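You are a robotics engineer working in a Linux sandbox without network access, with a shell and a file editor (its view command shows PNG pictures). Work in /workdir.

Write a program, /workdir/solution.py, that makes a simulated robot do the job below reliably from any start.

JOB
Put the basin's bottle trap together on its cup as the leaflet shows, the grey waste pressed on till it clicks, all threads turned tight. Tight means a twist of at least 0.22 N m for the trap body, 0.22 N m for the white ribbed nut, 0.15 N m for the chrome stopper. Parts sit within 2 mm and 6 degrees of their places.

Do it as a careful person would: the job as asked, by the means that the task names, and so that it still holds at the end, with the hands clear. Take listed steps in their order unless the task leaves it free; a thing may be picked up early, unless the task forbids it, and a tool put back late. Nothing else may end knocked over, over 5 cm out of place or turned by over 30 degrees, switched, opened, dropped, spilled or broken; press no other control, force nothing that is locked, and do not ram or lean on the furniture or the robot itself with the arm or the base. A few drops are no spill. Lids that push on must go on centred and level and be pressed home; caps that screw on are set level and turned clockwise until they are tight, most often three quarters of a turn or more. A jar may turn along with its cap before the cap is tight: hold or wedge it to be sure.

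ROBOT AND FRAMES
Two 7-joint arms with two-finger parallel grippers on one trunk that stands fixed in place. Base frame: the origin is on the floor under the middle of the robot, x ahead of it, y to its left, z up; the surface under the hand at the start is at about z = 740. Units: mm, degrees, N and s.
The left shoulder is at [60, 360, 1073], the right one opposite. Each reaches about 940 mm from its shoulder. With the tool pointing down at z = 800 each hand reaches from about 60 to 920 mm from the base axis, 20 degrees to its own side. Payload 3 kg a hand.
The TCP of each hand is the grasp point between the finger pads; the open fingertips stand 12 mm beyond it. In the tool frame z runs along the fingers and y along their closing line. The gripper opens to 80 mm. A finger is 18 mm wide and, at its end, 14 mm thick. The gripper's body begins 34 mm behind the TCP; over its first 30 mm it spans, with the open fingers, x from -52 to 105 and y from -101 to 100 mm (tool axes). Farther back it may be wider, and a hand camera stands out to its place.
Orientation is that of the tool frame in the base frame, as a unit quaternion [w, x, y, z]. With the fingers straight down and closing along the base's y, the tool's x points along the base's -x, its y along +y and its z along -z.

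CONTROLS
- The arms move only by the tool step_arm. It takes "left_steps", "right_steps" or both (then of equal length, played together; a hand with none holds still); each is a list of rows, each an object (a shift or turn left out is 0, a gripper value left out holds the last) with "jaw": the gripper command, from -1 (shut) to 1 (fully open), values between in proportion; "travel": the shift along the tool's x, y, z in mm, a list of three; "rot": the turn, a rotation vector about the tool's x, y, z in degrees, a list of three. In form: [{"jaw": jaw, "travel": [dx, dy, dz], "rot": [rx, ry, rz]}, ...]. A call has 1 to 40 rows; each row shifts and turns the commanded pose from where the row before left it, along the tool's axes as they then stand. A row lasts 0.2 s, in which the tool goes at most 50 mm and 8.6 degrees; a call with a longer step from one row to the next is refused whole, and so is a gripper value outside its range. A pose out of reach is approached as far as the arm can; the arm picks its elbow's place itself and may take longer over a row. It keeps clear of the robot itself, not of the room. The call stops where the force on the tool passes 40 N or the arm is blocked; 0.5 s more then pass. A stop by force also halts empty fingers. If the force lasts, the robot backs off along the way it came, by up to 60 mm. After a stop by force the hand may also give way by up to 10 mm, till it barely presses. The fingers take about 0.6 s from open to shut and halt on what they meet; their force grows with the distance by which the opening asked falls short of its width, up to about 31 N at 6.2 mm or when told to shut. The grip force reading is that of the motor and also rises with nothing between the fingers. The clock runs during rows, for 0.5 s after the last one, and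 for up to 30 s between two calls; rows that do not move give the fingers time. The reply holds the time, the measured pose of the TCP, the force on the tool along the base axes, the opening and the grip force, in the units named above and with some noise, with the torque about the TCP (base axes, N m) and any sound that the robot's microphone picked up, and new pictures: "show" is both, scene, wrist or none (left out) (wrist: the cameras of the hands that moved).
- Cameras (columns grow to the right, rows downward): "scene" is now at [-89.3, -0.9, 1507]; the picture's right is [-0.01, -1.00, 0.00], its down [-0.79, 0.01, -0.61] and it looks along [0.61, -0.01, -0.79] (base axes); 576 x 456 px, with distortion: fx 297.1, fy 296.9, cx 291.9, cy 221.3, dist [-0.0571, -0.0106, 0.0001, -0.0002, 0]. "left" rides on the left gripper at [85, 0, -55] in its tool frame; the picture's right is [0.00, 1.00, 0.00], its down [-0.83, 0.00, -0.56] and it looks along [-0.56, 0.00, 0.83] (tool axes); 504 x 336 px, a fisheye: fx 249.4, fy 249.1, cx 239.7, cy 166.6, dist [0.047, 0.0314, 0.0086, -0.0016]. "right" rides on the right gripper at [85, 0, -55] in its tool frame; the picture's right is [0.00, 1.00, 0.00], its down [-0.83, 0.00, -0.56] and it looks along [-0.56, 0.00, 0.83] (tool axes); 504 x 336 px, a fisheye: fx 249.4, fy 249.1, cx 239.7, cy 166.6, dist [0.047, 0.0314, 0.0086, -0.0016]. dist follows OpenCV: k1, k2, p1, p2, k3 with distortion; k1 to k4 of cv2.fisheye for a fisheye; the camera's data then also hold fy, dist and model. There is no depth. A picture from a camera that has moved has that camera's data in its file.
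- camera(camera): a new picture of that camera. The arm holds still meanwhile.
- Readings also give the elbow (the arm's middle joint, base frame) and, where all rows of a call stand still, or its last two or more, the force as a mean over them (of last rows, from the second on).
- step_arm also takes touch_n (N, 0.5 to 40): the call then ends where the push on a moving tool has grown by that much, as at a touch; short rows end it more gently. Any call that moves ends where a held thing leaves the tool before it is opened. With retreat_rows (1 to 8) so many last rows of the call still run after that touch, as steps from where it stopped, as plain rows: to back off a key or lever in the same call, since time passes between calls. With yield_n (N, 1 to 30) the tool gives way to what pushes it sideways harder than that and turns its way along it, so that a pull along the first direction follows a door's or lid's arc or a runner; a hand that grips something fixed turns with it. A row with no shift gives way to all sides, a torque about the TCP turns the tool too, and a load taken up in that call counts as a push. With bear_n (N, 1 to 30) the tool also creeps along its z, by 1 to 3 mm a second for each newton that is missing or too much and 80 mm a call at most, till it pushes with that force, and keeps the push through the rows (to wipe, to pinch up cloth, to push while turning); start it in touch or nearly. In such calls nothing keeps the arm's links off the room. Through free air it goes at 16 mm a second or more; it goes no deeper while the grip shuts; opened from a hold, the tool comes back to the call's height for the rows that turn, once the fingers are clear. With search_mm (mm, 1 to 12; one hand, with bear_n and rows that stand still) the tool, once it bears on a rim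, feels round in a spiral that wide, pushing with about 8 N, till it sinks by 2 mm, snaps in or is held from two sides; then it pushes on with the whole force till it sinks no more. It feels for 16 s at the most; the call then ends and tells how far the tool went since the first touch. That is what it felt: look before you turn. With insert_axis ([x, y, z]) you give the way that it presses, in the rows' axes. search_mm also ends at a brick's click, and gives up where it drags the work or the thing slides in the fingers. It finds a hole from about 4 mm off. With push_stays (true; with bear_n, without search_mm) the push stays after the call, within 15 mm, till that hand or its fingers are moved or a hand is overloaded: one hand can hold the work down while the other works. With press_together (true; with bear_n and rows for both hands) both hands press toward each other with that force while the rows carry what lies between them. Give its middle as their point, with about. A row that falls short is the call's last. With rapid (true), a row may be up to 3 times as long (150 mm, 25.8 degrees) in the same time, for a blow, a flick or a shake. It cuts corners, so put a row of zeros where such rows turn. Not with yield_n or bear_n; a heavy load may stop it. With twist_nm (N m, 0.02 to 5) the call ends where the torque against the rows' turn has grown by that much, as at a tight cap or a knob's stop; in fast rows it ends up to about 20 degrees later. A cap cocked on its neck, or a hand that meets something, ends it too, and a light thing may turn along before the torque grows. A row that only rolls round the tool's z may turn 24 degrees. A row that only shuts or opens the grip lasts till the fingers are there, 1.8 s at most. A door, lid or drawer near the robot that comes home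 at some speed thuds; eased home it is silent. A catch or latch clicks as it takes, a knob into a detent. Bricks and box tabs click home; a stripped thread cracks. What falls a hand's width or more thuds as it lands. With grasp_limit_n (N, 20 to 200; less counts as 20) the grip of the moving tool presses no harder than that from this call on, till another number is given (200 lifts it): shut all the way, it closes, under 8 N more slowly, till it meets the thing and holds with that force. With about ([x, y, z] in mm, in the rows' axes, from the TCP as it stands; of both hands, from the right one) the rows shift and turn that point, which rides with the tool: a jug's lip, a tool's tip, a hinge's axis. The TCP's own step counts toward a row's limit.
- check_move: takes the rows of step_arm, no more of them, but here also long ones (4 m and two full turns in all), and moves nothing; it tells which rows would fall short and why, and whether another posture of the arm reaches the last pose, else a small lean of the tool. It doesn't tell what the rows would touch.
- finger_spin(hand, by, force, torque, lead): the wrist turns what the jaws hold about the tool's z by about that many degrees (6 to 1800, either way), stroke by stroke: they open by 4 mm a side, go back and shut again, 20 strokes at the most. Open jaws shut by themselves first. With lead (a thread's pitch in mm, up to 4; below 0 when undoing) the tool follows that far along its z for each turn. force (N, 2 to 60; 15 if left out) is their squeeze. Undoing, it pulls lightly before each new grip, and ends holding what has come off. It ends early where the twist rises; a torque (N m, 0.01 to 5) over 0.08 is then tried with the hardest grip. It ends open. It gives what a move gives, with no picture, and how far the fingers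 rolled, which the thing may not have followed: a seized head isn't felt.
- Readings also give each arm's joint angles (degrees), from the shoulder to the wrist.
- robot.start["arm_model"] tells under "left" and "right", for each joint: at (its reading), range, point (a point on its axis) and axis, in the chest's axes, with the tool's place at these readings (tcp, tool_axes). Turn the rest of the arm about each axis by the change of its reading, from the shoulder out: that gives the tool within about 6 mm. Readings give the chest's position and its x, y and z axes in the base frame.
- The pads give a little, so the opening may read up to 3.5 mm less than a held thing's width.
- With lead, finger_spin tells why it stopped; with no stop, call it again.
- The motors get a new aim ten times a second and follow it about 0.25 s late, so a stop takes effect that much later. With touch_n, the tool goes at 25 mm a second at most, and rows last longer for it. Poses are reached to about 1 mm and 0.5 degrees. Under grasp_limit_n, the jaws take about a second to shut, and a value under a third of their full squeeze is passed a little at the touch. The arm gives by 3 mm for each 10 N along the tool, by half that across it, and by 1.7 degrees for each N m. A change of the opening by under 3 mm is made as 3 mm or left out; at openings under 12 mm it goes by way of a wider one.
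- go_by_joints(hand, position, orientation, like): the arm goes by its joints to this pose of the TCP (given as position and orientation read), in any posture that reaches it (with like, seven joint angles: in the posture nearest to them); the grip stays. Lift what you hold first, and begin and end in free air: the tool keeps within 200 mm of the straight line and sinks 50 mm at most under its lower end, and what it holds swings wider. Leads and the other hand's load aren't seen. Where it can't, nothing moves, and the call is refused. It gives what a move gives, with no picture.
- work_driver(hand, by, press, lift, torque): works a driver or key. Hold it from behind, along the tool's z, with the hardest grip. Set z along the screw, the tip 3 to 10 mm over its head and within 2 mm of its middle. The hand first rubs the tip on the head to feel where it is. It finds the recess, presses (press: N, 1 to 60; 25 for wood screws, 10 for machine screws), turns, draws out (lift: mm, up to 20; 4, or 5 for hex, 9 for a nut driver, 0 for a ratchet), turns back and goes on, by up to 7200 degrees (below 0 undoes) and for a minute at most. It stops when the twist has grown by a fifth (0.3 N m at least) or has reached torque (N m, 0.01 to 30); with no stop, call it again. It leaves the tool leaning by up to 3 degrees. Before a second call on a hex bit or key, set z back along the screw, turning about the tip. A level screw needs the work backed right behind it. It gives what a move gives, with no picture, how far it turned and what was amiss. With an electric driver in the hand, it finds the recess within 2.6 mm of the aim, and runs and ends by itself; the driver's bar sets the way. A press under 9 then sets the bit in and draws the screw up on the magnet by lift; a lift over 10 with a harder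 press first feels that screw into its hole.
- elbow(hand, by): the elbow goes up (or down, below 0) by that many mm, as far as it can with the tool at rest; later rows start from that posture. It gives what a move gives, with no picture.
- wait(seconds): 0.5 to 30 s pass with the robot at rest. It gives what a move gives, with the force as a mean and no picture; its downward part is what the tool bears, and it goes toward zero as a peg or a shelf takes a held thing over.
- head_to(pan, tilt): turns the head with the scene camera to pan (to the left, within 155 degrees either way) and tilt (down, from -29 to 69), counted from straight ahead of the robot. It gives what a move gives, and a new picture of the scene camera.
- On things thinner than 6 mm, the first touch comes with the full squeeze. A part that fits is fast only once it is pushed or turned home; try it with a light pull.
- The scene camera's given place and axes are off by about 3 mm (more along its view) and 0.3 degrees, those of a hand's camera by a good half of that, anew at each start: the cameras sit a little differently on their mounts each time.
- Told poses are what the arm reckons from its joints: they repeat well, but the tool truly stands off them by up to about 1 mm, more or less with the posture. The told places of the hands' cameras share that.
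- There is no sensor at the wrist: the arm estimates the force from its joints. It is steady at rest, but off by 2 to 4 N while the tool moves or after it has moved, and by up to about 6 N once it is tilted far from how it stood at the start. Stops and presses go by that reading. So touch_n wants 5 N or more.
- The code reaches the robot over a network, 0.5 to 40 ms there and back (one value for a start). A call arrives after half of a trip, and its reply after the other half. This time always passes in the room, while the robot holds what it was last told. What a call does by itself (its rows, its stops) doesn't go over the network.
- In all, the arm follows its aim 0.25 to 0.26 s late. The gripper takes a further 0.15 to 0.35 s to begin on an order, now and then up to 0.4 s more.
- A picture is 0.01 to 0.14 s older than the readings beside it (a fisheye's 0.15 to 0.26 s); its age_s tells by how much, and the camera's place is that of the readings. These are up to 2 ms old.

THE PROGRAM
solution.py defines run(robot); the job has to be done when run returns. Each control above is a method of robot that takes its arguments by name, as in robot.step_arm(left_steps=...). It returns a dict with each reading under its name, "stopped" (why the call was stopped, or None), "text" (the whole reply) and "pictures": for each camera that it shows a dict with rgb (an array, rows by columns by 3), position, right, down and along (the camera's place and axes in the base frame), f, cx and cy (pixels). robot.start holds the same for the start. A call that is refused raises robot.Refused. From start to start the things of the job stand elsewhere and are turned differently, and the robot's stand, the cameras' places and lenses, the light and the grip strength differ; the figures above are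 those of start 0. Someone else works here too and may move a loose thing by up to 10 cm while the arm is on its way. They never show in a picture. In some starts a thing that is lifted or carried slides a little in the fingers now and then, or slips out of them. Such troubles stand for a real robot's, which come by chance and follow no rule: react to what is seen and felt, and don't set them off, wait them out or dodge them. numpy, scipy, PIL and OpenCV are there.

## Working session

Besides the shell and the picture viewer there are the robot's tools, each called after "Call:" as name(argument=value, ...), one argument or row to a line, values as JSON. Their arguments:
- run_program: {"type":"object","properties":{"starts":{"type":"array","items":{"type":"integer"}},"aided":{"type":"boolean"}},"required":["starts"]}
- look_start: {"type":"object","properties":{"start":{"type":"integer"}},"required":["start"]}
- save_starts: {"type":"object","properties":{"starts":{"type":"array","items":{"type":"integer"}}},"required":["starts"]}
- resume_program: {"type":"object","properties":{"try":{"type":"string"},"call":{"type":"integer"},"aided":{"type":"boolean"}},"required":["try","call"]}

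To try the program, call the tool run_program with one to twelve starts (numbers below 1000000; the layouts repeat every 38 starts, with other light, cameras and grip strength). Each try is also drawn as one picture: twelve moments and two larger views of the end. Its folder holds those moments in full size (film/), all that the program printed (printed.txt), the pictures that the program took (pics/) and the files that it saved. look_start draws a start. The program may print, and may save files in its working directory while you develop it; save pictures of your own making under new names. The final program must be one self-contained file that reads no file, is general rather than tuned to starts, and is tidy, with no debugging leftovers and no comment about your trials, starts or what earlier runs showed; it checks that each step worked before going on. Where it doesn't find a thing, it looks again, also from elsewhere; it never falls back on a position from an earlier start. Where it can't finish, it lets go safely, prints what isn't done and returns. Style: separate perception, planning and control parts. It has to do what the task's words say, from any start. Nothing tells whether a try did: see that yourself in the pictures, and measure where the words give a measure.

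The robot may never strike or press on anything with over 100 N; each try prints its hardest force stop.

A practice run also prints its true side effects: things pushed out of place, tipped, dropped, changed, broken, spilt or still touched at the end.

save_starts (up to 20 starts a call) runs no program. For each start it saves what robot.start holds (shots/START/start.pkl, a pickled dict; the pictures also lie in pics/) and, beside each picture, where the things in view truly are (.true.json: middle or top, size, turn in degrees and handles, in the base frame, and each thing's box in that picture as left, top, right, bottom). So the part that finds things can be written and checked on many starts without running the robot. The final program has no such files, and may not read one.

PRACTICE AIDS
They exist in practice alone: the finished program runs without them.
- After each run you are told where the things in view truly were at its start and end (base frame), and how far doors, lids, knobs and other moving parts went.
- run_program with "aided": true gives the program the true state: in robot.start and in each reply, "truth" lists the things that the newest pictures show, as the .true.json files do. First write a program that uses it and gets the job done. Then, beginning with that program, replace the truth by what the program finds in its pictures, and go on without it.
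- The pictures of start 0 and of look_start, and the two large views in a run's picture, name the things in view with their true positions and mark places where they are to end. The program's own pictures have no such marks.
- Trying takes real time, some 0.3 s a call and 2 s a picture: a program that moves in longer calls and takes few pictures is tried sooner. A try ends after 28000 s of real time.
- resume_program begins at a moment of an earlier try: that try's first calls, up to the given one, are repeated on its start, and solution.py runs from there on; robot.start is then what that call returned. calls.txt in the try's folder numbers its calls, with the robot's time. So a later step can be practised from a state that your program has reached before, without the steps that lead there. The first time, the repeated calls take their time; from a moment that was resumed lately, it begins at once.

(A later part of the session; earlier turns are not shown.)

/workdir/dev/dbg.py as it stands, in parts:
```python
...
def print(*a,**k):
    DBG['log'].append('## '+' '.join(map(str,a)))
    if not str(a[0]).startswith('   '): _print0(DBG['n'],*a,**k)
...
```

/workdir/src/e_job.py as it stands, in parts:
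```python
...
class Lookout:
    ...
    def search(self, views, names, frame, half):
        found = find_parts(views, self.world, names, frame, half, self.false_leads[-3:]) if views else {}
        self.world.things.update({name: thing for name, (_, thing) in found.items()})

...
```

```bash
cd /workdir && cat src/c_planning.py src/d_control.py
```

```text
# ======================================================================
# Planning
# ======================================================================

NEAREST = 220             # how far ahead of the trunk's axis a travelling hand stays


@dataclass
class Plan:
    cost: float
    tool: np.ndarray          # the pose that the tool is to take
    joints: np.ndarray        # the posture in which the arm arrives there, or at a stand-off before it


class Kinematics:
    """Forward and inverse kinematics of one arm, for many postures at once."""

    def __init__(self, model, chest):
        self.zero = np.array(model['at'])
        self.low, self.high = np.array(model['range']).T
        self.low[3] = max(self.low[3], 35)    # keeps the elbow short of full stretch
        self.points = carry(chest, np.array(model['point']))
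        axes = np.array(model['axis']) @ chest[:3, :3].T
        self.axes = axes / norm(axes)[:, None]
        self.cross = np.array([np.cross(np.eye(3), axis) for axis in self.axes])
        tool = shift(*model['tcp'])
        tool[:3, :3] = Rotation.from_matrix(np.array(model['tool_axes']).T).as_matrix()
        self.tool = chest @ tool

    def forward(self, joints):
        """Tool poses, and a point on and the direction of each joint's axis."""
        angles = np.radians(joints - self.zero)[:, :, None, None]
        turns = np.eye(3) + np.sin(angles) * self.cross + (1 - np.cos(angles)) * (self.cross @ self.cross)
        link = np.tile(np.eye(4), (len(joints), 1, 1))
        points, axes = np.empty((2, len(joints), 7, 3))
        for j in range(7):
            points[:, j] = link[:, :3, :3] @ self.points[j] + link[:, :3, 3]
            axes[:, j] = link[:, :3, :3] @ self.axes[j]
            link[:, :3, :3] = link[:, :3, :3] @ turns[:, j]
            link[:, :3, 3] = points[:, j] - link[:, :3, :3] @ self.points[j]
        return link @ self.tool, points, axes

    def solve(self, targets, joints, rounds=40):
        """Postures near `joints` for the target poses, and which of them get there."""
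        joints = np.array(np.broadcast_to(joints, (len(targets), 7)), float)
        middle, half = (self.low + self.high) / 2, (self.high - self.low) / 2
        for left in range(rounds, -1, -1):
            tools, points, axes = self.forward(joints)
            twist = Rotation.from_matrix(targets[:, :3, :3] @ tools[:, :3, :3].transpose(0, 2, 1))
            error = np.c_[(targets[:, :3, 3] - tools[:, :3, 3]) / 300, twist.as_rotvec()][..., None]
            if not left:
                break
            columns = np.concatenate([np.cross(axes, tools[:, None, :3, 3] - points) / 300, axes], 2)
            jacobian = columns.transpose(0, 2, 1)
            ease = -np.radians(joints) * [0, 0, 0.25, 0, 0.05, 0, 0] - 0.5 * ((joints - middle) / half) ** 7
            ease = ease[..., None] * (left > 8)
            step = (ease + columns @ np.linalg.solve(jacobian @ columns + 2e-3 * np.eye(6),
                                                     error - jacobian @ ease))[..., 0]
            step *= np.minimum(1, 0.4 / (abs(step).max(1, keepdims=True) + 1e-9))
            joints = np.clip(joints + np.degrees(step), self.low + 5, self.high - 5)
        return joints, norm(error[..., 0]) < 2e-3

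    def strain(self, joints):
        """How awkward postures are: near limits, stretched out or with the elbow swung aside."""
        room = np.minimum(joints - self.low, self.high - joints)
        return ((np.maximum(25 - room, 0) ** 2).sum(-1) / 200 + (joints[..., 2] / 60) ** 2
                + (np.maximum(65 - joints[..., 3], 0) / 15) ** 2
                + (np.maximum(20 - joints[..., 5], 0) / 10) ** 2)

    def reserve(self, joints):
        """How far the last joint lets the tool roll on in the sense that tightens a thread."""
        last = joints[..., 6]
        return self.high[6] - last if self.axes[6] @ self.tool[:3, 2] > 0 else last - self.low[6]

    def postures(self, targets):
        """The easiest posture for each target pose and its strain (infinite out of reach)."""
        seeds = np.array([[0, 15, 0, 110, 0, 55, roll] for roll in (-160, -45, 70)], float)
        joints, reached = self.solve(np.repeat(targets, len(seeds), 0), np.tile(seeds, (len(targets), 1)))
        strain = np.where(reached, self.strain(joints), np.inf).reshape(len(targets), -1)
        best = np.arange(len(targets)) * len(seeds) + strain.argmin(1)
        return joints[best], strain.min(1)

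    def arm_balls(self, joints):
        """Middles and radii of balls that cover the forearm and the wrist."""
        _, points, axes = self.forward(joints)
        elbow, wrist = points[:, 3], points[:, 5]
        middles = [wrist + share * (elbow - wrist) for share in (0, 0.25, 0.5, 0.75, 1)]
        middles += [wrist + 65 * side * axes[:, 5] for side in (-1, 1)]
        return np.stack(middles, 1), np.array([65, 70, 70, 70, 75, 55, 55], float)


def room_of(distance, poses, balls):
    """The least free space round the balls at each pose, by a distance function."""
    return (distance(carry(poses, balls[:, :3])) - balls[:, 3]).min(-1)


def arm_room(world, kinematics, joints):
    middles, radii = kinematics.arm_balls(joints)
    return (world.distance(middles) - radii).min(-1)


def plan_look(world, hand, target, distance, elevations=(75, 60), headings=steps(12), unlike=()):
    """A Plan for a free view of the target, or None.

    `unlike` are views that the new one should lie well to the side of.
    """
    cameras = np.array([shift(*target) @ turn(Z, heading) @ turn(Y, 90 + elevation) @ turn(Z, 90)
                        @ shift(z=-distance) for elevation in elevations for heading in headings])
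    tools = cameras @ turn(X, -6) @ inverse(hand.mount)
    sight = target + (cameras[:, None, :3, 3] - target) * np.linspace(75 / distance, 1, 8)[:, None]
    cost = np.maximum(35 - world.things_distance(sight).min(1), 0) / 5
    for view in unlike:
        cost += np.maximum(0.75 - norm(cameras[:, :3, 3] - view.eye) / distance, 0) * 12
    cost[room_of(world.distance, tools, hand.balls()) < 25] = np.inf
    joints, strain = hand.kinematics.postures(tools)
    cost += strain + norm(joints - hand.joints) / 150
    cost[arm_room(world, hand.kinematics, joints) < 25] = np.inf
    best = cost.argmin()
    return Plan(cost[best], tools[best], joints[best]) if np.isfinite(cost[best]) else None


def plan_rest(world, hand):
    """Tool pose and posture for an idle hand: up, back, and as far aside as the wall allows."""
    spots = np.array([[380, aside if hand.side == 'left' else -aside, 1150.0] for aside in range(520, 200, -20)])
    goal = shift(*spots[np.argmax(world.wall_distance(spots) > 150)]) @ TOOL_DOWN
    return goal, hand.kinematics.postures(goal[None])[0][0]


def ways_out(world, hand, pose, joints):
    """(length, pose, posture) for the ends of the free, straight ways up or back from a pose."""
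    kinematics, balls = hand.kinematics, hand.balls()
    ways, back = [(40, 0), (80, 0), (130, 0), (190, 0), (260, 0), (150, 100)], -X
    if tilt_of(pose) < 115:
        ways, back = ways + [(0, 70), (20, 140), (80, 140)], -pose[:3, 2]
    offsets = np.array(ways) @ [Z, back]
    postures = kinematics.solve(moved(np.tile(pose, (len(ways), 1, 1)), offsets), joints)[0]
    least = min(room_of(world.distance, pose, balls) - 6, 6)
    return [(0, pose, joints)] + [
        way for way in zip(norm(offsets), kinematics.forward(postures)[0], postures)
        if room_of(world.distance, kinematics.forward(np.linspace(joints, way[2], 8))[0], balls).min() > least]


def room_wanted(world, hand, goal, path):
    """The free space that a hand should have at each pose of a way: less near ends that are tight themselves."""
    ends = np.array([hand.pose, goal])
    from_ends = norm(path[..., None, :3, 3] - ends[:, :3, 3])
    return np.minimum((room_of(world.distance, ends, hand.balls()) - 4 + from_ends / 6).min(-1), 25)


def ease_of(world, hand, goal, goal_joints, postures):
    """How much room an arm has along a part of its way to a goal, as a share of what it should have."""
    path = hand.kinematics.forward(postures)[0]
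    if path[:, 0, 3].min() < min(NEAREST, hand.pose[0, 3] - 20, goal[0, 3] - 20):
        return 0.0
    wanted = np.maximum(room_wanted(world, hand, goal, path), 8)
    first, last, *between = arm_room(world, hand.kinematics, np.vstack([hand.joints, goal_joints, postures]))
    return min((room_of(world.distance, path, hand.balls()) / wanted).min(), 1 + (min(between) - min(first, last, 15)) / 15)


def plan_route(world, hand, goal, goal_joints):
    """How an empty hand gets to a pose: (pose to swing from, pose and posture to swing to), or None.

    The bits before and after the swing are straight lines. A swing is fast, so it must not come
    down to a height at which something might stand unseen.
    """
    kinematics, balls = hand.kinematics, hand.balls()
    pairs = itertools.product(ways_out(world, hand, hand.pose, hand.joints), ways_out(world, hand, goal, goal_joints))
    tight = []
    for (_, start, start_joints), (_, end, end_joints) in sorted(pairs, key=lambda pair: pair[0][0] + pair[1][0]):
        swing = np.linspace(start_joints, end_joints, 40)
        path = kinematics.forward(swing)[0]
        lowest = room_of(lambda points: points[..., 2], path, balls)
        sunk = np.maximum.accumulate(lowest) - lowest
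        if ((sunk < 25) | (room_of(world.headroom, path, balls) > 10)).all():
            ease = ease_of(world, hand, goal, goal_joints, swing)
            if ease >= 1:
                return start, end, end_joints
            if ease > 0.5:
                tight.append((ease, (start, end, end_joints)))
    return max(tight, key=lambda route: route[0])[1] if tight else None


def plan_carry(world, hand, goal, goal_joints):
    """How a hand with a load gets to a pose, no higher than it must: (poses, postures) along the way, or None."""
    kinematics, balls, middle = hand.kinematics, hand.balls(), hand.load.middle[None]
    seeds, lifts = np.linspace(hand.joints, goal_joints, 25), np.arange(0, 320, 20.0)
    line = np.linspace(carry(hand.pose, middle)[0], carry(goal, middle)[0], 25)
    line[:, 2] = line[:, 2].min()
    level = kinematics.forward(seeds)[0]
    level = moved(level, line - carry(level, middle)[:, 0])
    aside = np.sin(np.linspace(0, np.pi, 25))[:, None] * turn(Z, heading_of(line[-1] - line[0]))[:3, 1]
    ways = []
    for bend in (0, 70, -70, 140, -140):
        poses = np.array([moved(level, bend * aside + lift * Z) for lift in lifts])
        free = room_of(world.distance, poses, balls) > room_wanted(world, hand, goal, poses)
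        free = free[:-2] & free[1:-1] & free[2:]
        if free.any(0).all():
            rise = (lifts[free.argmax(0)] - 25 * np.maximum(abs(np.arange(25)[:, None] - np.arange(25)) - 1, 0)).max(1)
            astray = np.maximum(world.past_board(line + bend * aside) + 40, 0)
            ways.append((np.mean(rise + 3 * astray) + abs(bend) / 4, moved(poses[0], rise[:, None] * Z)))
    for _, path in sorted(ways, key=lambda way: way[0]):
        postures, reached = kinematics.solve(path, seeds)
        smooth = reached[1:].all() and abs(np.diff(postures, axis=0)).max() < 40
        if smooth and ease_of(world, hand, goal, goal_joints, postures) > 0.5:
            return path, postures
    return None


def plan_detour(world, hand, goal, goal_joints):
    """A roundabout way to a pose, by two of many scattered postures: (poses, postures) along it, or None."""
    kinematics, chance = hand.kinematics, np.random.default_rng(0)
    seeds = hand.joints + chance.uniform(-0.3, 1.3, (160, 1)).clip(0, 1) * (goal_joints - hand.joints)
    stops, reached = kinematics.solve(moved(kinematics.forward(seeds)[0], chance.normal(60 * Z, 110, (160, 3))), seeds)

    def leg(start, end):
        return np.linspace(start, end, 6 + int(abs((end - start) / [1, 1, 1, 1, 2, 2, 4]).max() / 2))

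    def free(start, end):
        return ease_of(world, hand, goal, goal_joints, leg(start, end)) > 0.7

    firsts = [stop for stop in stops[reached] if free(hand.joints, stop)]
    lasts = [stop for stop in stops[reached] if free(stop, goal_joints)]
    ways = sorted(([hand.joints, first, last, goal_joints] for first in firsts for last in lasts),
                  key=lambda way: norm(np.diff(way, axis=0)[:, :6]).sum())
    for way in ways[:300]:
        if free(*way[1:3]):
            postures = np.vstack([leg(*ends)[1:] for ends in itertools.pairwise(way)])
            return kinematics.forward(postures)[0], postures
    return None


def can_reach(world, hand, plan, roundabout=False):
    """Whether the hand has a free way to where it waits for a Plan."""
    planner = plan_detour if roundabout else plan_carry if hand.load else plan_route
    return planner(world, hand, hand.kinematics.forward(plan.joints[None])[0][0], plan.joints) is not None


# ======================================================================
# Control
# ======================================================================

DESCENT = 9.0             # the longest row on the way down, so that a stop by force comes in time
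CARRYING = 15.0           # the longest row with a part in the fingers


class Refusal(Trouble):
    """A move was not begun."""


def touched(reply):
    """Whether a call ended at the touch that it was told to feel for."""
    return 'as much as was asked' in (reply['stopped'] or '')


def rows_between(start, end, stride):
    """Rows of step_arm that lead straight from one pose to another."""
    change = inverse(start) @ end
    twist = Rotation.from_matrix(change[:3, :3]).as_rotvec()
    count = int(np.ceil(max(norm(change[:3, 3]) / stride, np.degrees(norm(twist)) / 7, 1)))
    return [{'travel': (change[:3, 3] @ cv2.Rodrigues(twist * row / count)[0] / count).tolist(),
             'rot': np.degrees(twist / count).tolist()} for row in range(count)]


class Rig:
    """The robot and its newest readings."""

    def __init__(self, robot):
        self.robot = robot
        self.readings = dict(robot.start)
        self.sounds = ''
        self.world = World()
        chest = shift(*robot.start['chest position'])
        chest[:3, :3] = np.array(robot.start['chest axes']).T
        self.hands = [Hand(self, side, Kinematics(robot.start['arm_model'][side], chest))
                      for side in ('left', 'right')]

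    def call(self, control, **arguments):
        try:
            reply = getattr(self.robot, control)(**arguments)
        except self.robot.Refused as refusal:
            raise Refusal(f'{control} was refused: {refusal}') from refusal
        self.readings.update(reply)
        self.sounds += str(reply.get('heard') or '')
        return reply

    def other(self, hand):
        return self.hands[hand is self.hands[0]]

    def choose(self, what, planner):
        """The hand for which the planner gives the cheaper Plan, and that Plan. The other arm makes way."""
        options = []
        for hand in self.hands:
            self.world.idle_arm = self.other(hand).parked_bulk
            if plan := planner(hand):
                detour = not can_reach(self.world, hand, plan)
                options.append((plan.cost + 0.7 * hand.parked + 4 * hand.setbacks + 40 * detour, hand, plan))
        if not options:
            raise Refusal(f'neither hand can {what}')
        _, hand, plan = min(options, key=lambda option: option[0])
        self.other(hand).park()
        self.world.idle_arm = self.other(hand).bulk()
        return hand, plan

    def look_at(self, target, distance, **wishes):
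        """A picture of the target from whichever hand gets the better view."""
        hand, plan = self.choose('get a view', lambda hand: plan_look(self.world, hand, target, distance, **wishes))
        hand.travel(plan.tool, plan.joints)
        return hand.look()

    def look_round(self, target, distance, elevations):
        """Two pictures of the target from different sides."""
        first = self.look_at(target, distance, elevations=elevations)
        return [first, self.look_at(target, distance, elevations=elevations, unlike=[first])]

    def look_ahead(self):
        """A picture of the table from the head."""
        return View(self.call('head_to', pan=0, tilt=46)['pictures']['scene'])


class Hand:
    """One arm with its gripper and its camera."""

    def __init__(self, rig, side, kinematics):
        self.rig, self.side, self.kinematics = rig, side, kinematics
        self.mount = find_mount(rig.robot.start['pictures'][side])
        self.gripped = None       # the Part on which the fingers were last shut
        self.load = None          # the carried Thing, with its pose in the tool frame
        self.commanded = self.pose
        self.parked, self.parked_bulk = False, None
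        self.setbacks = 0         # how often it has failed with the present part

    def reading(self, name):
        return np.array(self.rig.readings[f'{self.side}_{name}'], float)

    @property
    def pose(self):
        pose = shift(*self.reading('position'))
        pose[:3, :3] = Rotation.from_quat(np.roll(self.reading('orientation'), -1)).as_matrix()
        return pose

    @property
    def joints(self):
        return self.reading('joint angles')

    @property
    def reserve(self):
        return self.kinematics.reserve(self.joints)

    @property
    def gap(self):
        return float(self.reading('finger_gap'))

    def balls(self):
        """Balls in the tool frame that cover the hand and what it holds."""
        balls = hand_balls(self.gap)
        if self.load is None:
            return balls
        hull = carry(self.load.pose, self.load.shape.hull)
        return np.vstack([balls, np.c_[hull, np.ones(len(hull))]])

    def bulk(self, roll=0):
        """Balls in the base frame that cover the hand and the forearm; a few big ones do for a parked hand."""
        middles, radii = self.kinematics.arm_balls(self.joints[None])
        balls = np.array([[0, 0, -70, 115.0], [0, 0, -180, 75]]) if self.parked else self.balls()
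        middles = np.vstack([middles[0], carry(self.pose @ turn(Z, roll), balls[:, :3])])
        return np.c_[middles, np.r_[radii, balls[:, 3]]]

    def play(self, rows, **options):
        """Runs rows of step_arm, up to the first stop."""
        self.parked = False
        for first in range(0, len(rows), 40):
            reply = self.rig.call('step_arm', **{f'{self.side}_steps': rows[first:first + 40]}, **options)
            start = end = self.commanded
            for row in rows[first:first + 40]:
                end = end @ shift(*row.get('travel', ())) @ turn(row.get('rot', 0 * Z), 1)
            way = (end - start)[:3, 3]
            if touched(reply):
                end = moved(start, way * ((self.pose - start)[:3, 3] @ way) / (way @ way))
            elif reply['stopped'] or norm((self.pose - end)[:3, 3]) > 10 + norm(self.reading('ft_force')):
                end = self.pose
            self.commanded = end
            if reply['stopped']:
                break
        return reply

    def rows_to(self, target, stride):
        return rows_between(self.commanded, target, stride)

    def go(self, rows, **options):
        """Runs rows that should meet nothing."""
        return self.unhindered(self.play(rows, **options))

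    def unhindered(self, reply):
        if reply['stopped']:
            raise Trouble(f"the {self.side} hand was stopped: {reply['stopped']}")
        return reply

    def move(self, target, stride=25.0):
        """Goes straight to a pose through free air."""
        way, stride = (target - self.commanded)[:3, 3], min(stride, CARRYING) if self.load else stride
        self.go(self.rows_to(target, min(stride, DESCENT) if way[2] < -0.3 * norm(way) else stride))
        self.check_arrival(target)

    def check_arrival(self, target):
        off = norm(self.pose[:3, 3] - target[:3, 3])
        if off > 12:
            raise Trouble(f'the {self.side} hand fell {off:.0f} mm short')

    def align(self, target, within=0.2):
        """Comes to a pose so that the foot of the load, or else the TCP, is exactly over its place.

        The joints stick a little, so the hand comes in the same way each time and aims off by what it missed.
        """
        foot = self.load.pose if self.load else np.eye(4)
        sideways = np.cross(Z, target[:3, 3] - self.kinematics.points[0])
        aim = target
        for attempt in range(8):
            self.move(moved(aim, 5 * sideways / norm(sideways) + 10 * Z), 12.0)
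            self.go(self.rows_to(aim, 3.0) + [{}])
            miss = ((self.pose - target) @ foot)[:3, 3] * [1, 1, 0]
            if norm(miss) < within + 0.04 * attempt:
                break
            aim = moved(aim, -miss / min(attempt + 1, 2))
        print('   aligned', attempt, miss[:2].round(2), (aim - target)[:2, 3].round(1))

    def feel(self, target, force=8.0, stride=2.0):
        """Goes straight toward a pose until it meets something with that force; tells whether it did."""
        reply = self.play(self.rows_to(target, stride), touch_n=force)
        if 'left the tool' in (reply['stopped'] or ''):
            self.unhindered(reply)
        return bool(reply['stopped'])

    def press(self, depth, force):
        """Goes down, by at most that depth and what the arm gives, until it pushes with that force."""
        depth += 0.7 * force
        stride = max(depth / 39.9, 1.0)
        return self.feel(moved(self.commanded, -depth * Z), force - 2 * stride, stride)

    def rise(self, height, stride=25.0):
        self.move(moved(self.commanded, height * Z), stride)

    def roll(self, degrees, stride=23.0):
        """Rows that turn the tool about its own axis; clockwise, when it points down."""
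        count = int(np.ceil(abs(degrees) / stride))
        return [{'rot': [0, 0, degrees / count]}] * count if count else [{}]

    def travel(self, goal, joints):
        """Goes to a pose anywhere: in a swing if the hand is empty and has a direct way, and otherwise gently."""
        task = self.rig.world, self, goal, joints
        self.rig.world.idle_arm = self.rig.other(self).bulk()
        if not self.load and (route := plan_route(*task)):
            with contextlib.suppress(Refusal):
                return self.swing(goal, *route)
        way = (self.load and plan_carry(*task)) or plan_detour(*task)
        if way is None:
            raise Refusal(f'there is no free way for the {self.side} hand')
        self.convey(goal, *way)

    def swing(self, goal, start, end, end_joints):
        """Goes to a pose by the joints, with a straight bit before and after."""
        if not np.allclose(start, self.pose):
            self.move(start)
        postures = np.linspace(self.joints, end_joints, 2 + int(abs(end_joints - self.joints)[:6].max() / 70))[1:]
        for pose, posture in zip([*self.kinematics.forward(postures)[0][:-1], end], postures):
            self.take_posture(pose, posture)
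        if not np.allclose(end, goal):
            self.move(goal)

    def convey(self, goal, path, postures):
        """Follows a way in rows, a stretch at a time, keeping the arm near the planned postures."""
        for poses, stretch in zip(np.array_split(path, len(path) // 5), np.array_split(postures, len(path) // 5)):
            legs = itertools.pairwise([self.commanded, *poses])
            self.go([row for start, end in legs for row in rows_between(start, end, CARRYING)])
            if abs(self.joints - stretch[-1]).max() > 20 or norm((self.pose - poses[-1])[:3, 3]) > 5:
                with contextlib.suppress(Refusal):
                    self.take_posture(poses[-1], stretch[-1])
            self.check_arrival(poses[-1])
        self.move(goal)

    def take_posture(self, pose, joints):
        self.parked = False
        reply = self.rig.call('go_by_joints', hand=self.side, position=pose[:3, 3].tolist(), like=joints.tolist(),
                              orientation=np.roll(Rotation.from_matrix(pose[:3, :3]).as_quat(), 1).tolist())
        self.commanded = self.pose if reply['stopped'] else pose
        self.unhindered(reply)

    def park(self):
        """Goes up and to its own side, out of the other arm's way."""
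        if not self.parked:
            self.travel(*plan_rest(self.rig.world, self))
            if self.load is None:
                self.set_gap(80)
            self.parked = True
            self.parked_bulk = self.bulk()

    def set_gap(self, gap, limit=200):
        if abs(gap - self.gap) > 0.7:
            self.play([{'jaw': gap / 40 - 1}], grasp_limit_n=limit)

    def grip(self, part):
        """Shuts the fingers on a part; on a soft one so slowly that it does not jump."""
        self.gripped = part
        if part.soft:
            self.play([{'jaw': (part.width + more) / 40 - 1} for more in range(16, -1, -4)] + [{}] * 3)
        else:
            self.set_gap(0, limit=20 if part.aside else 200)
        if not self.holding:
            raise Trouble(f'the fingers shut to {self.gap:.0f} mm on the {part.title}')

    def let_go(self):
        self.set_gap(min(max(self.gripped.opening, self.gap + 11), 80))
        self.gripped = self.load = None

    @property
    def holding(self):
        """Whether the fingers feel something of the gripped part's width between them."""
        if self.gripped is None:
            return False
        if self.gripped.soft:
            return self.reading('grip_force') > 1 and self.gap > 22
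        return self.reading('grip_force') > 10 and abs(self.gap - self.gripped.width) < 4 and self.gap > 1

    def look(self, rows=()):
        """A picture from this hand's camera, with the arm at rest after the rows."""
        picture = self.go([*rows, {}], show='wrist')['pictures'][self.side]
        return View(picture, self.pose, self.mount, self.gap)
```

```bash
cd /workdir && cat dev/dbg.py; cat dev/sm.py dev/lg.py dev/t_rep.py dev/build.sh dev/resume.sh
```

```text
# ---- development harness ----
import pickle, sys, time, traceback
np.set_printoptions(suppress=True,linewidth=200)
SHORT={'trap cup':'cup','red seal':'seal','trap body':'body','chrome pipe':'pipe','blue washer':'washer','white ribbed nut':'nut','grey waste':'waste','black gasket':'gasket','chrome strainer':'strainer','chrome stopper':'stopper','trap parts board':'board','trap leaflet':'leaflet'}
DBG=dict(n=0,log=[],views=[],truth={},states={},part=None,fitter=None)
def _chain():
    f=sys._getframe(2); out=[]
    while f and f.f_code.co_name!='run':
        if f.f_code.co_name not in('play','go','work','fit_part','_fit_part','_look','_call','finish_part'): out.append(f.f_code.co_name)
        f=f.f_back
    return '>'.join(out[::-1])
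_call0=Rig.call
def _call(self,control,**kw):
    DBG['n']+=1
    try: r=_call0(self,control,**kw)
    except Refusal as e: note('REFUSED',str(e)[:200]); raise
    side=kw.get('hand') or ('left' if 'left_steps' in kw else 'right')
    for t in r.get('truth') or []: DBG['truth'][SHORT.get(t['name'],t['name'])]=t
    tr=''
    if r.get('pictures'):
        for n in dict.fromkeys((DBG['part'],'cup')):
            t=DBG['truth'].get(n)
            if t: tr+=f" |{n} {[int(v) for v in t['centre'][:2]]} z{[int(v) for v in t['foot_top_z']]} t{t['tilt']:.0f} y{t['yaw']:.0f}"
    R=self.readings
    DBG['log'].append(f"{DBG['n']} {R['time']:.0f}s {DBG['part']} {_chain()} {side[0]} {R[side+'_position']} F{R[side+'_ft_force']} Tz{R[side+'_ft_torque'][2]} g{R[side+'_finger_gap']}/{R[side+'_grip_force']:.0f} q{R[side+'_joint angles'][3]:.0f}/{R[side+'_joint angles'][6]:.0f}"
        .replace(', ',' ')+(f" STOP {r['stopped'].split(': ',1)[-1][:40]}" if r.get('stopped') else '')+(f" HEARD {r['heard']}" if r.get('heard') else '')+tr)
    return r
Rig.call=_call
_look0=Hand.look
def _look(self,*a,**k):
    v=_look0(self,*a,**k); pic=dict(self.rig.readings['pictures'][self.side]); pic['rgb']=cv2.imencode('.png',pic['rgb'])[1]
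    W=self.rig.world
    DBG['views'].append(dict(n=DBG['n'],part=DBG['part'],tag=_chain(),pic=pic,side=self.side,tool=self.pose,mount=self.mount,gap=self.gap,truth=dict(DBG['truth']),
        things={n:t.pose.copy() for n,t in W.things.items()},load=self.load and self.load.pose.copy(),board=W.board,leaflet=W.leaflet,wall=W.wall))
    return v
Hand.look=_look
_print0=print
def print(*a,**k):
    DBG['log'].append('## '+' '.join(map(str,a)))
    if not str(a[0]).startswith('   '): _print0(DBG['n'],*a,**k)
def note(*a): DBG['log'].append('## '+' '.join(map(str,a)))
def _snap(rig):
    W=rig.world
    return dict(n=DBG['n'],part=DBG['part'],board=W.board,leaflet=W.leaflet,wall=W.wall,rails=[r.pose for r in W.rails],things={n:t.pose.copy() for n,t in W.things.items()},
        trap_height=W.things['cup'].shape.height if 'cup' in W.things else 0,idle=W.idle_arm,
        hands=[dict(pose=h.pose,joints=h.joints,gap=h.gap,load=h.load and h.load.pose,parked=h.parked,pinch=h.gripped is not None and h.gripped is not PARTS.get(DBG['part'])) for h in rig.hands],
        start={k:v for k,v in DBG['start'].items() if k in('arm_model','chest position','chest axes')})
DBG['troubles']=[]
def _trouble(self,*a):
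    Exception.__init__(self,*a)
    if DBG['fitter']: DBG['troubles'].append({**_snap(DBG['fitter'].rig),'text':a[0],'chain':_chain()})
Trouble.__init__=_trouble
def _wrap(name,show):
    f=globals()[name]
    def g(*a,**k):
        r=f(*a,**k); note(name,show(r,*a)); return r
    globals()[name]=g
_wrap('find_load',lambda r,v,n,l,*_:f"d{(r.pose-l.pose)[:3,3].round(1)} at{r.pose[:3,3].round(1)} lean {lean_of(r.pose):.1f} fit {fitness(r.shape,v.tool@r.pose,[v]):.2f}")
_wrap('find_top',lambda r,v,t,*_:f"{r[0]:.2f} at{r[1][:2,3].round(1)} d{(r[1]-t.pose)[:2,3].round(1)}")
_wrap('find_trap',lambda r,v,sh,g,*_:f"{r[0]:.2f} at{r[1][:2,3].round(1)} d{(r[1]-g)[:2,3].round(1)} yaw {heading_of(r[1][:3,0]):.0f}")
_wrap('plan_detour',lambda r,*_: r and f"n{len(r[0])} top {r[0][:,2,3].max():.0f}")
_wrap('study_part',lambda r,*_: r[1] and f"{r[0]:.2f} at{r[1].middle.round(1)} tilt {tilt_of(r[1].pose):.0f}")
_fit_part0=Fitter.fit_part
def _fit_part(self,name,*a,**k):
    DBG['part']=name; DBG['fitter']=self; W=self.world
    DBG['states'][DBG['n']]=dict(part=name,board=W.board,leaflet=W.leaflet,wall=W.wall,rails=[r.pose for r in W.rails],things={n:t.pose.copy() for n,t in W.things.items()},
        done=list(self.done),hands=[(h.mount,h.parked,h.parked_bulk) for h in self.rig.hands],
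        start={k:v for k,v in DBG['start'].items() if k in('arm_model','chest position','chest axes')})
    note('BEGIN',name,'cpu %.0f'%time.process_time())
    return _fit_part0(self,name,*a,**k)
Fitter.fit_part=_fit_part
_run0=run
def run(robot):
    DBG['start']=dict(robot.start)
    try:
        if 'STATE' in globals(): _resume(robot)
        _run0(robot)
    except Exception: _print0(traceback.format_exc()[-900:])
    finally:
        open('log.txt','w').write('\n'.join(DBG['log'])+'\n'); pickle.dump(DBG['views'],open('views.pkl','wb')); pickle.dump(DBG['states'],open('states.pkl','wb')); pickle.dump(DBG['troubles'],open('troubles.pkl','wb'))
        _print0('calls',DBG['n'],'pictures',len(DBG['views']),'cpu %.0f'%time.process_time())
def _resume(robot):
    S=pickle.loads(STATE); DBG['n']=S['n']; DBG['start'].update(S['start']); robot.start.update(S['start'])
    robot.start['pictures']={'left':None,'right':None}; globals()['find_mount']=lambda p:None
    init=Fitter.__init__
    def _init(self,rig):
        init(self,rig); W=self.world
        W.board,W.leaflet,W.wall=S['board'],S['leaflet'],S['wall']; W.rails=[Thing(RAILS,p) for p in S['rails']]
        W.things={n:Thing(SHAPES[n],p) for n,p in S['things'].items()}; self.done=S['done']
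        if S['part']!='cup': self.trap.shape=built(S['part'],False)
        for h,(m,p,b) in zip(rig.hands,S['hands']): h.mount,h.parked,h.parked_bulk=m,p,b
    Fitter.__init__=_init; Lookout.read_room=lambda self:None
    skip=list(S['done']); S['done'].clear(); fp=Fitter.fit_part
    Fitter.fit_part=lambda self,name,*a,**k: None if name in skip else fp(self,name,*a,**k)
import sys,re,glob
pat=sys.argv[1]
for r in sys.argv[2:]:
    d=sorted(glob.glob(f'/workdir/runs/{r}' if '_' in r else f'/workdir/runs/*_start{r}'))[-1]; out=[]; n=0
    for l in open(d+'/log.txt'):
        if not l.startswith('##'): n=l.split()[0]
        elif re.search(pat,l): out.append(f"{n}:"+re.sub(r'\[ ','[',re.sub(r'\s+',' ',l[2:].strip()))[:150])
    print('--',d[14:],' | '.join(out))
import sys,re,glob
for a in sys.argv[1:]:
    r,rs=a.split(':'); d=sorted(glob.glob(f'/workdir/runs/{r}' if '_' in r else f'/workdir/runs/*_start{r}'))[-1]; n=0; print('--',d[14:])
    R=[[int(x) for x in (q.split('-')*2)[:2]] for q in rs.split(',')]
    for l in open(d+'/log.txt'):
        if not l.startswith('##'):
            n=int(l.split()[0]); w=l.split(' ',4); l=f"{w[0]} {'>'.join(w[3].split('>')[-2:])} {w[4]}"
        if any(lo<=n<=hi for lo,hi in R): print(l.rstrip().replace('the force on the tool changed by as much','touch')[:200])
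import sys; sys.argv=sys.argv[:1]
exec(open('/workdir/dev/t_sim.py').read())
def from_view(r,n,q4,q7):
    V=views(r); v=V[n]; A=pickle.load(open(pics.run_dir(r)+'/states.pkl','rb')); S=A[max(k for k in A if k<=n)]
    R=rig_at(S); W=R.world; W.things=world_of(v).things
    h=R.hands[v.d['side']=='right']; name=v.d['part']
    seeds=np.array([[a,15,b,q4,0,55,q7] for a in(-40,0,40) for b in (-40,-20,0,20,40)],float)
    J,ok=h.kinematics.solve(np.tile(v.d['tool'],(len(seeds),1,1)),seeds,rounds=8); J,ok=h.kinematics.solve(np.tile(v.d['tool'],(len(seeds),1,1)),J,rounds=8)
    h.joints=J[np.argmin(abs(J[:,3]-q4)+abs(J[:,6]-q7)+1e3*~ok)]; h.pose=v.d['tool']; h.parked=False; h.gap=v.d['gap']; print(h.joints)
    if v.d['load'] is not None: h.load=Thing(SHAPES[name],v.d['load']); h.gripped=PARTS[name]
    W.idle_arm=R.other(h).bulk()
    return R,W,h,name
#!/bin/sh
cd /workdir; cat src/[a-z]_*.py "$@" > solution.py
#!/bin/sh
# usage: resume.sh runs/NNN_startS CALL [extra.py]   (state = latest BEGIN at or before CALL)
cd /workdir; python - "$1" "$2" > /tmp/state.py <<'P'
import pickle,sys
A=pickle.load(open(sys.argv[1]+'/states.pkl','rb')); n=int(sys.argv[2]); S=A[max(k for k in A if k<=n)]; S['n']=n; print('\nSTATE=',repr(pickle.dumps(S)))
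print({k:v['part'] for k,v in A.items()},file=sys.stderr)
P
sh dev/build.sh dev/dbg.py /tmp/state.py $3
```

```bash
cd /workdir && cat src/a_geometry.py
```

```text
"""Puts a basin's bottle trap together on its cup with a two-armed robot.

The file has five parts: geometry and shapes, perception, planning, control, and
the job itself. Units are mm, degrees, N and N m. A pose is a 4x4 matrix (or a
stack of them), in the base frame unless it says otherwise.
"""
import contextlib
import copy
import functools
import itertools
from dataclasses import dataclass, replace

import cv2
import numpy as np
from scipy.spatial.transform import Rotation

# ======================================================================
# Geometry and shapes
# ======================================================================

X, Y, Z = np.eye(3)


class Trouble(Exception):
    """A step did not go as it should."""


def shift(x=0.0, y=0.0, z=0.0):
    pose = np.eye(4)
    pose[:3, 3] = x, y, z
    return pose


def turn(axis, degrees):
    pose = np.eye(4)
    pose[:3, :3] = cv2.Rodrigues(np.radians(degrees) * np.asarray(axis, float))[0]
    return pose


def moved(pose, offset):
    """The pose shifted along the base axes."""
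    pose = np.array(pose)
    pose[..., :3, 3] += offset
    return pose


def placed(pose, position):
    """The pose with its origin put there."""
    return moved(pose, position - pose[:3, 3])


def spun(pose, axis, degrees, about):
    """The pose turned about a line through the point `about`."""
    return moved(turn(axis, degrees) @ moved(pose, -about), about)


def carry(pose, points):
    """Points of a frame, in the frame that `pose` is given in."""
    return points @ np.swapaxes(pose[..., :3, :3], -1, -2) + pose[..., None, :3, 3]


def inverse(pose):
    return np.linalg.inv(pose)


def norm(vectors):
    return np.linalg.norm(vectors, axis=-1)


def tilt_of(pose):
    """Angle between the pose's z and the vertical."""
    return np.degrees(np.arccos(np.clip(pose[..., 2, 2], -1, 1)))


def heading_of(vector):
    return np.degrees(np.arctan2(vector[1], vector[0]))


def axis_angle(first, second):
    """Angle between the z axes of two poses."""
    return tilt_of(inverse(first) @ second)


def levelled(pose):
    """The pose with its z turned upright by the shortest way."""
    side = np.cross(pose[:3, 2], Z)
    return spun(pose, side / (norm(side) + 1e-12), tilt_of(pose), pose[:3, 3])


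def steps(count):
    """Evenly spread angles round a circle."""
    return np.arange(count) * 360.0 / count


def circle(radius, z, count):
    angles = np.radians(steps(count))
    return np.c_[radius * np.cos(angles), radius * np.sin(angles), np.full(count, z)]


TOOL_DOWN = turn(Y, 180)


@dataclass
class Piece:
    """A solid of revolution about the z of `frame`.

    tubes: (inner radius, outer radius, bottom, top) of the stuff it is made of.
    rims: (radius, height) of the circles that show as edges in a picture.
    """
    frame: np.ndarray
    tubes: list
    rims: list


class Shape:
    """A rigid thing made of pieces; its origin is the middle of its foot."""

    def __init__(self, *pieces):
        self.pieces = pieces
        self.hull = np.vstack([
            carry(piece.frame, circle(outer, z, 16))
            for piece in pieces for _, outer, bottom, top in piece.tubes
            for z in np.linspace(bottom, top, 2 + int((top - bottom) / 25))])
        rims = [carry(piece.frame, circle(radius, z, 6 + int(radius * 1.2)))
                for piece in pieces for radius, z in piece.rims] or [np.zeros((0, 3))]
        self.rim_points = np.vstack(rims)
        self.rim_ways = np.vstack([(np.roll(rim, -1, 0) - np.roll(rim, 1, 0)) / 2 for rim in rims])
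        self.skin = np.vstack([
            carry(piece.frame, circle(radius, z, 12))
            for piece in pieces for inner, outer, bottom, top in piece.tubes
            for radius, z in [((inner + outer) / 2, bottom), ((inner + outer) / 2, top)]
            + [(outer, z) for z in np.arange(bottom + 6, top - 4, 16)]])
        self.height = self.hull[:, 2].max()
        self.middle = np.array([0, 0, self.height / 2])
        self.reach = norm(self.hull - self.middle).max()

    def topped(self, other, height):
        """This shape with another one sitting at that height."""
        return Shape(*self.pieces, *(Piece(shift(z=height) @ p.frame, p.tubes, p.rims)
                                     for p in other.pieces))

    def crown(self, depth=30):
        """The round top of this shape, down to that depth."""
        pieces = []
        for piece in self.pieces:
            cut = self.height - depth - piece.frame[2, 3]
            tubes = [(inner, outer, max(bottom, cut), top) for inner, outer, bottom, top in piece.tubes if top > cut]
            if tubes and tilt_of(piece.frame) < 1:
                pieces.append(Piece(piece.frame, tubes, [rim for rim in piece.rims if rim[1] > cut]))
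        return Shape(*pieces)

    def distance(self, points):
        """How far points (in the shape's frame) are from the stuff; 0 inside."""
        nearest = np.full(points.shape[:-1], np.inf)
        for piece in self.pieces:
            local = (points - piece.frame[:3, 3]) @ piece.frame[:3, :3]
            radius, z = np.hypot(local[..., 0], local[..., 1]), local[..., 2]
            for inner, outer, bottom, top in piece.tubes:
                across = np.maximum(np.maximum(inner - radius, radius - outer), 0)
                along = np.maximum(np.maximum(bottom - z, z - top), 0)
                nearest = np.minimum(nearest, np.hypot(across, along))
        return nearest

    def outline(self, eye):
        """Points on the edges that show from the eye, and the stretch of edge each stands for."""
        points, ways = [self.rim_points], [self.rim_ways]
        for piece in self.pieces:
            x, y, _ = (eye - piece.frame[:3, 3]) @ piece.frame[:3, :3]
            for _, outer, bottom, top in piece.tubes:
                count = int((top - bottom) / 4.5)
                if count > 1 and np.hypot(x, y) > outer + 1:
                    angles = np.arctan2(y, x) + np.repeat([-1, 1], count) * np.arccos(outer / np.hypot(x, y))
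                    heights = bottom + (top - bottom) * np.tile(np.arange(count) + 0.5, 2) / count
                    points.append(carry(piece.frame, np.c_[outer * np.cos(angles), outer * np.sin(angles), heights]))
                    ways.append(np.tile(piece.frame[:3, 2] * (top - bottom) / count, (2 * count, 1)))
        points, ways = np.vstack(points), np.vstack(ways)
        shown = ~self.hides(points, eye)
        return points[shown], ways[shown]

    def hides(self, points, eye, skin=0.25):
        """Which of the points the shape hides from the eye (both in its frame)."""
        hidden = np.zeros(len(points), bool)
        for piece in self.pieces:
            start = (points - piece.frame[:3, 3]) @ piece.frame[:3, :3]
            way = (eye - points) @ piece.frame[:3, :3] + 1e-9
            inner, outer, bottom, top = np.array(piece.tubes, float).T[:, :, None]
            enter = (bottom + skin - start[:, 2]) / way[:, 2]
            leave = (top - skin - start[:, 2]) / way[:, 2]
            first = np.maximum(np.minimum(enter, leave), 1.6 / norm(way))     # edges are rounded off
            last = np.minimum(np.maximum(enter, leave), 1)
            a = way[:, 0] ** 2 + way[:, 1] ** 2
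            b = start[:, 0] * way[:, 0] + start[:, 1] * way[:, 1]
            c = start[:, 0] ** 2 + start[:, 1] ** 2
            closest = np.minimum(np.maximum(-b / a, first), last)
            near, at_first, at_last = ((a * t + 2 * b) * t + c for t in (closest, first, last))
            walled = (np.maximum(at_first, at_last) > (inner + skin) ** 2) | (inner == 0)
            hidden |= ((first < last) & (near < (outer - skin) ** 2) & walled).any(0)
        return hidden


def round_shape(tubes, rims):
    return Shape(Piece(np.eye(4), tubes, rims))


SHAPES = {
    'cup': round_shape([(0, 27.1, 0, 3), (19.3, 27.1, 3, 36), (19.3, 22.4, 36, 52)],
                       [(27, 2.1), (26.9, 36.7), (22.45, 51.5), (19.35, 52.4)]),
    'seal': round_shape([(23, 27.4, 0, 5)], [(23.45, 0.7), (23.05, 4.3), (27.35, 0.5), (27.5, 4.9)]),
    'body': Shape(
        Piece(np.eye(4), [(23.4, 28.2, 0, 14.2), (0, 25.6, 14.2, 58.6), (0, 22, 58.6, 62.5), (16.2, 20.6, 62.5, 84)],
              [(28.3, 1.4), (24.4, 0), (27.95, 14.2), (25.6, 58.6), (21.5, 62.5), (20.5, 83.7), (16.2, 83.4)]),
        Piece(shift(z=36.5) @ turn(Y, 90), [(0, 17.4, 20, 44), (0, 21.2, 44, 57.5)],
              [(21, 44.3), (20.5, 57.5), (15.6, 57.5)])),
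    'pipe': round_shape([(13.2, 15.8, 0, 92)], [(13.25, 0), (13.25, 92.3), (15.9, 0.8), (16, 91.6)]),
    'washer': round_shape([(16.4, 20.3, 0, 9)], [(16.75, 1), (16.4, 8.1), (20.25, 0.3), (20.3, 9.1)]),
    'nut': round_shape([(21, 25.6, 0, 19), (16.3, 25.6, 19, 22)],
                       [(25.6, 1.5), (21.1, 1.5), (25.55, 21.4), (16.4, 22.45)]),
    'waste': round_shape([(16.5, 20.4, 0, 25), (16.5, 28, 25, 29), (16.5, 19.7, 29, 33), (0, 16.5, 18, 22),
                          (0, 4, 22, 50)],
                         [(20.5, 0.9), (16.6, 0), (27.9, 25.3), (28.05, 29), (19.7, 32.7), (16.5, 33.2), (3.3, 50.3)]),
    'gasket': round_shape([(20.6, 28, 0, 6)], [(20.6, 1.1), (20.6, 5.5), (28.2, 0.9), (27.95, 6)]),
    'strainer': round_shape([(4.2, 14, 0, 8.8), (4.2, 28.6, 8.8, 10.6), (4.2, 27, 10.6, 12)],
                            [(14, 0), (28.8, 9.6), (27.15, 12), (4.3, 12.2)]),
    'stopper': round_shape([(0, 10, 0, 12.5), (0, 18.1, 12.5, 22), (0, 8, 22, 24)],
                           [(4.2, 0.6), (10.15, 0), (17.9, 12.4), (18.15, 20.8), (17.6, 22)]),
}

# The tilts at which each part can rest on a level surface.
REST_TILTS = {'cup': (0, 90), 'seal': (0,), 'body': (0, 93), 'pipe': (0, 90), 'washer': (0,), 'nut': (0, 90, 180),
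              'waste': (0, 73, 138), 'gasket': (0,), 'strainer': (0, 31, 180), 'stopper': (0, 56, 171)}
ON_RAILS = ('seal', 'gasket')


@dataclass
class Part:
    """How a part is handled. The first three heights are of its foot over the cup's; the others count from its foot."""
    title: str
    meets: float              # where it first meets the trap
    lands: float              # where it stops when it is put on
    seat: float               # where it sits in the end
    grip: float               # height of the TCP in a straight grip
    pivot: float              # height about which a slanted grip is turned
    width: float              # finger gap when it is held
    aside: float = 0.0        # how far off its axis a ring is gripped by its wall
    soft: bool = False        # it squashes between the fingers
    press: tuple = None       # finger gap and height of the face for pressing it down
    pitch: float = None       # of its thread
    tight: float = None       # the twist that it must have
    spare_handles: tuple = ()  # other round places by which it can be moved

    @property
    def opening(self):
        return 16.0 if self.aside else self.width + (28 if self.soft else 16)

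    @property
    def ring(self):
        return self.soft or self.aside > 0


# In the leaflet's order.
PARTS = {
    'cup': Part('trap cup', 0, 0, 0, 30, 24, 53),
    'seal': Part('red seal', 52, 50.5, 36, 13.5, 4, 5, aside=24.2, press=(47, 5)),
    'body': Part('trap body', 52, 47, 41, 77, 73, 40.7, press=(24, 84), pitch=2.0, tight=0.22,
                 spare_handles=(shift(51, 0, 36.5) @ turn(Y, 90),)),
    'pipe': Part('chrome pipe', 125, 81, 81, 82, 76, 30.8, press=(14, 92),
                 spare_handles=(shift(z=46), shift(z=16))),
    'washer': Part('blue washer', 173, 169, 125, 16, 7, 5.5, aside=17.5, press=(34.5, 9)),
    'nut': Part('white ribbed nut', 173, 122, 116, 26, 17, 50, press=(38, 22), pitch=2.0, tight=0.22),
    'waste': Part('grey waste', 173, 160, 155, 29, 27, 54.6, press=(43, 29)),
    'gasket': Part('black gasket', 188, 188, 184, 12.5, 4, 40, soft=True, press=(43, 6)),
    'strainer': Part('chrome strainer', 205, 183, 182, 16, 10, 55, press=(24, 12)),
    'stopper': Part('chrome stopper', 205, 202, 194, 22, 17, 35.2, press=(18, 22), pitch=1.25, tight=0.15),
}


def by_girth(name):
    """How a part is handled when it is pinched across its whole girth, just to be moved."""
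    part, girth = PARTS[name], 2 * max(outer for _, outer, _, _ in SHAPES[name].pieces[0].tubes)
    return replace(part, aside=0.0, soft=part.ring, width=girth - (14 if part.ring else 3))


def by_foot(name):
    """How a part that lies upside down is handled."""
    return replace(PARTS[name], width=2 * SHAPES[name].pieces[0].tubes[0][1] - 1, grip=-4.5)


def built(name, with_it=True):
    """The shape of the trap when it is built up to this part."""
    shape = SHAPES['cup']
    for other in list(PARTS)[1:list(PARTS).index(name) + with_it]:
        shape = shape.topped(SHAPES[other], PARTS[other].seat)
    return shape


TABLE_Z = 740.0
BOARD_Z = 750.0
BOARD_HALF = np.array([140.0, 330.0])
RAIL_Z = 758.0
RAILS = round_shape([(0, 33, 0, RAIL_Z - BOARD_Z)], [])
LEAFLET_HALF = 210.0          # half its width; its origin is the middle of its front edge
LEAFLET_TOP = np.array([135.0, 265.0])   # how far back and how high its upper edge is
LEAFLET_DEPTH = 193.0


def finger_balls(gap):
    """Balls (x, y, z, radius) in the tool frame that cover the fingers."""
    tips = [(x, out, z, 2) for x in (-7, 0, 7) for out in (2, 7.5, 13) for z in (10, 3, -4)]
    shanks = [(x, out, z, 6) for x in (-4.5, 4.5) for out, z in ((14, -10), (19, -18), (20, -28), (8, -30))]
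    finger = np.array(tips + shanks, float) + [0, gap / 2, 0, 0]
    return np.vstack([finger, finger * [1, -1, 1, 1]])


HAND_BALLS = np.array(
    [(x, y, -48, 14) for x in (-13, 0, 13) for y in np.linspace(-87, 87, 13)]      # front of the palm
    + [(0, y, -75, 31) for y in np.linspace(-72, 72, 7)]                           # back of the palm
    + [(-38, 0, -66, 18), (-38, 0, -84, 18)]                                       # cable box
    + [(88, 0, -60, 23), (55, 0, -80, 15)]                                         # camera and its stay
    + [(0, y, -122, 28) for y in (-60, 60)] + [(0, 0, -135, 50), (0, 0, -205, 60)],  # last two links
    float)


def hand_balls(gap):
    return np.vstack([finger_balls(gap), HAND_BALLS])


@dataclass
class Thing:
    shape: Shape
    pose: np.ndarray

    @property
    def middle(self):
        return carry(self.pose, self.shape.middle[None])[0]

    def distance(self, points):
        local = (points - self.pose[:3, 3]) @ self.pose[:3, :3]
        rough = norm(local - self.shape.middle) - self.shape.reach
        near = rough < 110
        rough[near] = self.shape.distance(local[near])
        return rough

    def hides(self, points, eye, skin=0.25):
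        local = carry(inverse(self.pose), np.vstack([points, eye]))
        return self.shape.hides(local[:-1], local[-1], skin)


class World:
    """Where everything is known to be."""

    def __init__(self):
        self.board = None
        self.leaflet = None
        self.wall = None          # how far to the right of the board's middle
        self.rails = []
        self.idle_arm = None      # balls round the arm that is not at work
        self.things = {}          # by name; 'cup' is the trap as far as it is built

    def but_with(self, name, thing):
        """The world as it would be with a thing in another place or gone, and neither arm in the way."""
        world = copy.copy(self)
        world.things = {key: value for key, value in {**self.things, name: thing}.items() if value}
        world.idle_arm = None
        return world

    def past_board(self, points):
        """How far points lie outside the board's outline, seen from above; below 0 inside."""
        local = (points - self.board[:3, 3]) @ self.board[:3, :2]
        return (abs(local) - BOARD_HALF).max(-1)

    def floor_at(self, points):
        return np.where(self.past_board(points) < 0, BOARD_Z, TABLE_Z)

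    def floor_distance(self, points):
        distance = points[..., 2] - TABLE_Z
        if self.board is not None:
            distance = np.minimum(distance, np.maximum(self.past_board(points), points[..., 2] - BOARD_Z))
        for rails in self.rails:
            distance = np.minimum(distance, rails.distance(points))
        return distance

    def leaflet_distance(self, points):
        if self.leaflet is None:
            return np.full(points.shape[:-1], np.inf)
        back, side, up = np.moveaxis((points - self.leaflet[:3, 3]) @ self.leaflet[:3, :3], -1, 0)
        face = (up * LEAFLET_TOP[0] - back * LEAFLET_TOP[1]) / norm(LEAFLET_TOP)
        return np.max([face, abs(side) - LEAFLET_HALF, up - LEAFLET_TOP[1], back - LEAFLET_DEPTH], 0) - 10

    def wall_distance(self, points):
        return (points - self.board[:3, 3]) @ self.board[:3, 1] + self.wall

    def headroom(self, points):
        """How far points are above anything that may stand under them, seen or not."""
        tops = np.full(points.shape[:-1], SHAPES['pipe'].height)
        if trap := self.things.get('cup'):
            tops = np.maximum(tops, trap.shape.height * (norm((points - trap.middle)[..., :2]) < 110))
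        return points[..., 2] - BOARD_Z - tops

    def things_distance(self, points, but=()):
        distance = np.minimum(self.leaflet_distance(points), self.wall_distance(points))
        for *middle, radius in self.idle_arm if self.idle_arm is not None else ():
            distance = np.minimum(distance, norm(points - middle) - radius)
        for name, thing in self.things.items():
            if name not in but:
                distance = np.minimum(distance, thing.distance(points))
        return distance

    def distance(self, points, but=()):
        return np.minimum(self.floor_distance(points), self.things_distance(points, but))
```

```bash
cd /workdir && python - <<'P'
import re
n=0
out=[]
on=False
for l in open('runs/053_start24/log.txt'):
    if 'BEGIN gasket' in l: on=True
    if not l.startswith('##'): n=l.split()[0]; last=l
    elif on and re.search('BEGIN|While|study|Stopped',l): out.append(f"{n}:"+re.sub(r'\s+',' ',l[2:].strip())[:90])
print(' | '.join(out[:30]))
P
```

```text
786:BEGIN gasket cpu 133 | 792:study_part 0.69 at[ 689.8 -475. 761. ] tilt 0 | 814:study_part 0.77 at[ 643.8 -356.4 753. ] tilt 0 | 835:study_part 0.76 at[ 644.6 -356.1 753. ] tilt 0 | 856:study_part 0.77 at[ 644.6 -356.2 753. ] tilt 0 | 877:study_part 0.75 at[ 642.9 -354.4 753. ] tilt 0 | 894:While fitting the black gasket: the black gasket cannot be gripped straight. | 895:BEGIN gasket cpu 145 | 899:study_part 0.76 at[ 646.2 -354.7 753. ] tilt 0 | 920:study_part 0.75 at[ 644.5 -356.7 753. ] tilt 0 | 941:study_part 0.72 at[ 642.3 -355.3 753. ] tilt 0 | 962:study_part 0.74 at[ 646.2 -354.9 753. ] tilt 0 | 983:study_part 0.76 at[ 643. -355.8 753. ] tilt 0 | 1000:While fitting the black gasket: the black gasket cannot be gripped straight. | 1001:BEGIN gasket cpu 157 | 1005:study_part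 0.75 at[ 645.4 -354. 753. ] tilt 0 | 1012:While fitting the black gasket: the right hand was stopped: stopped in row 5 (right hand): | 1014:BEGIN gasket cpu 159 | 1018:study_part 0.73 at[ 645.2 -353.8 753. ] tilt 0 | 1039:study_part 0.76 at[ 643.2 -356. 753. ] tilt 0 | 1060:study_part 0.76 at[ 643.4 -355.1 753. ] tilt 0 | 1081:study_part 0.75 at[ 643. -355. 753.] tilt 0 | 1102:study_part 0.75 at[ 643.4 -355.1 753. ] tilt 0 | 1119:While fitting the black gasket: the black gasket cannot be gripped straight. | 1120:BEGIN gasket cpu 169 | 1124:study_part 0.75 at[ 642.8 -355.3 753. ] tilt 0 | 1145:study_part 0.77 at[ 644.5 -356.9 753. ] tilt 0 | 1166:study_part 0.75 at[ 643.5 -354.7 753. ] tilt 0 | 1187:study_part 0.76 at[ 643.2 -354.9 753. ] tilt 0 | 1208:study_part 0.74 at[ 643.5 -354.8 753. ] tilt 0
```

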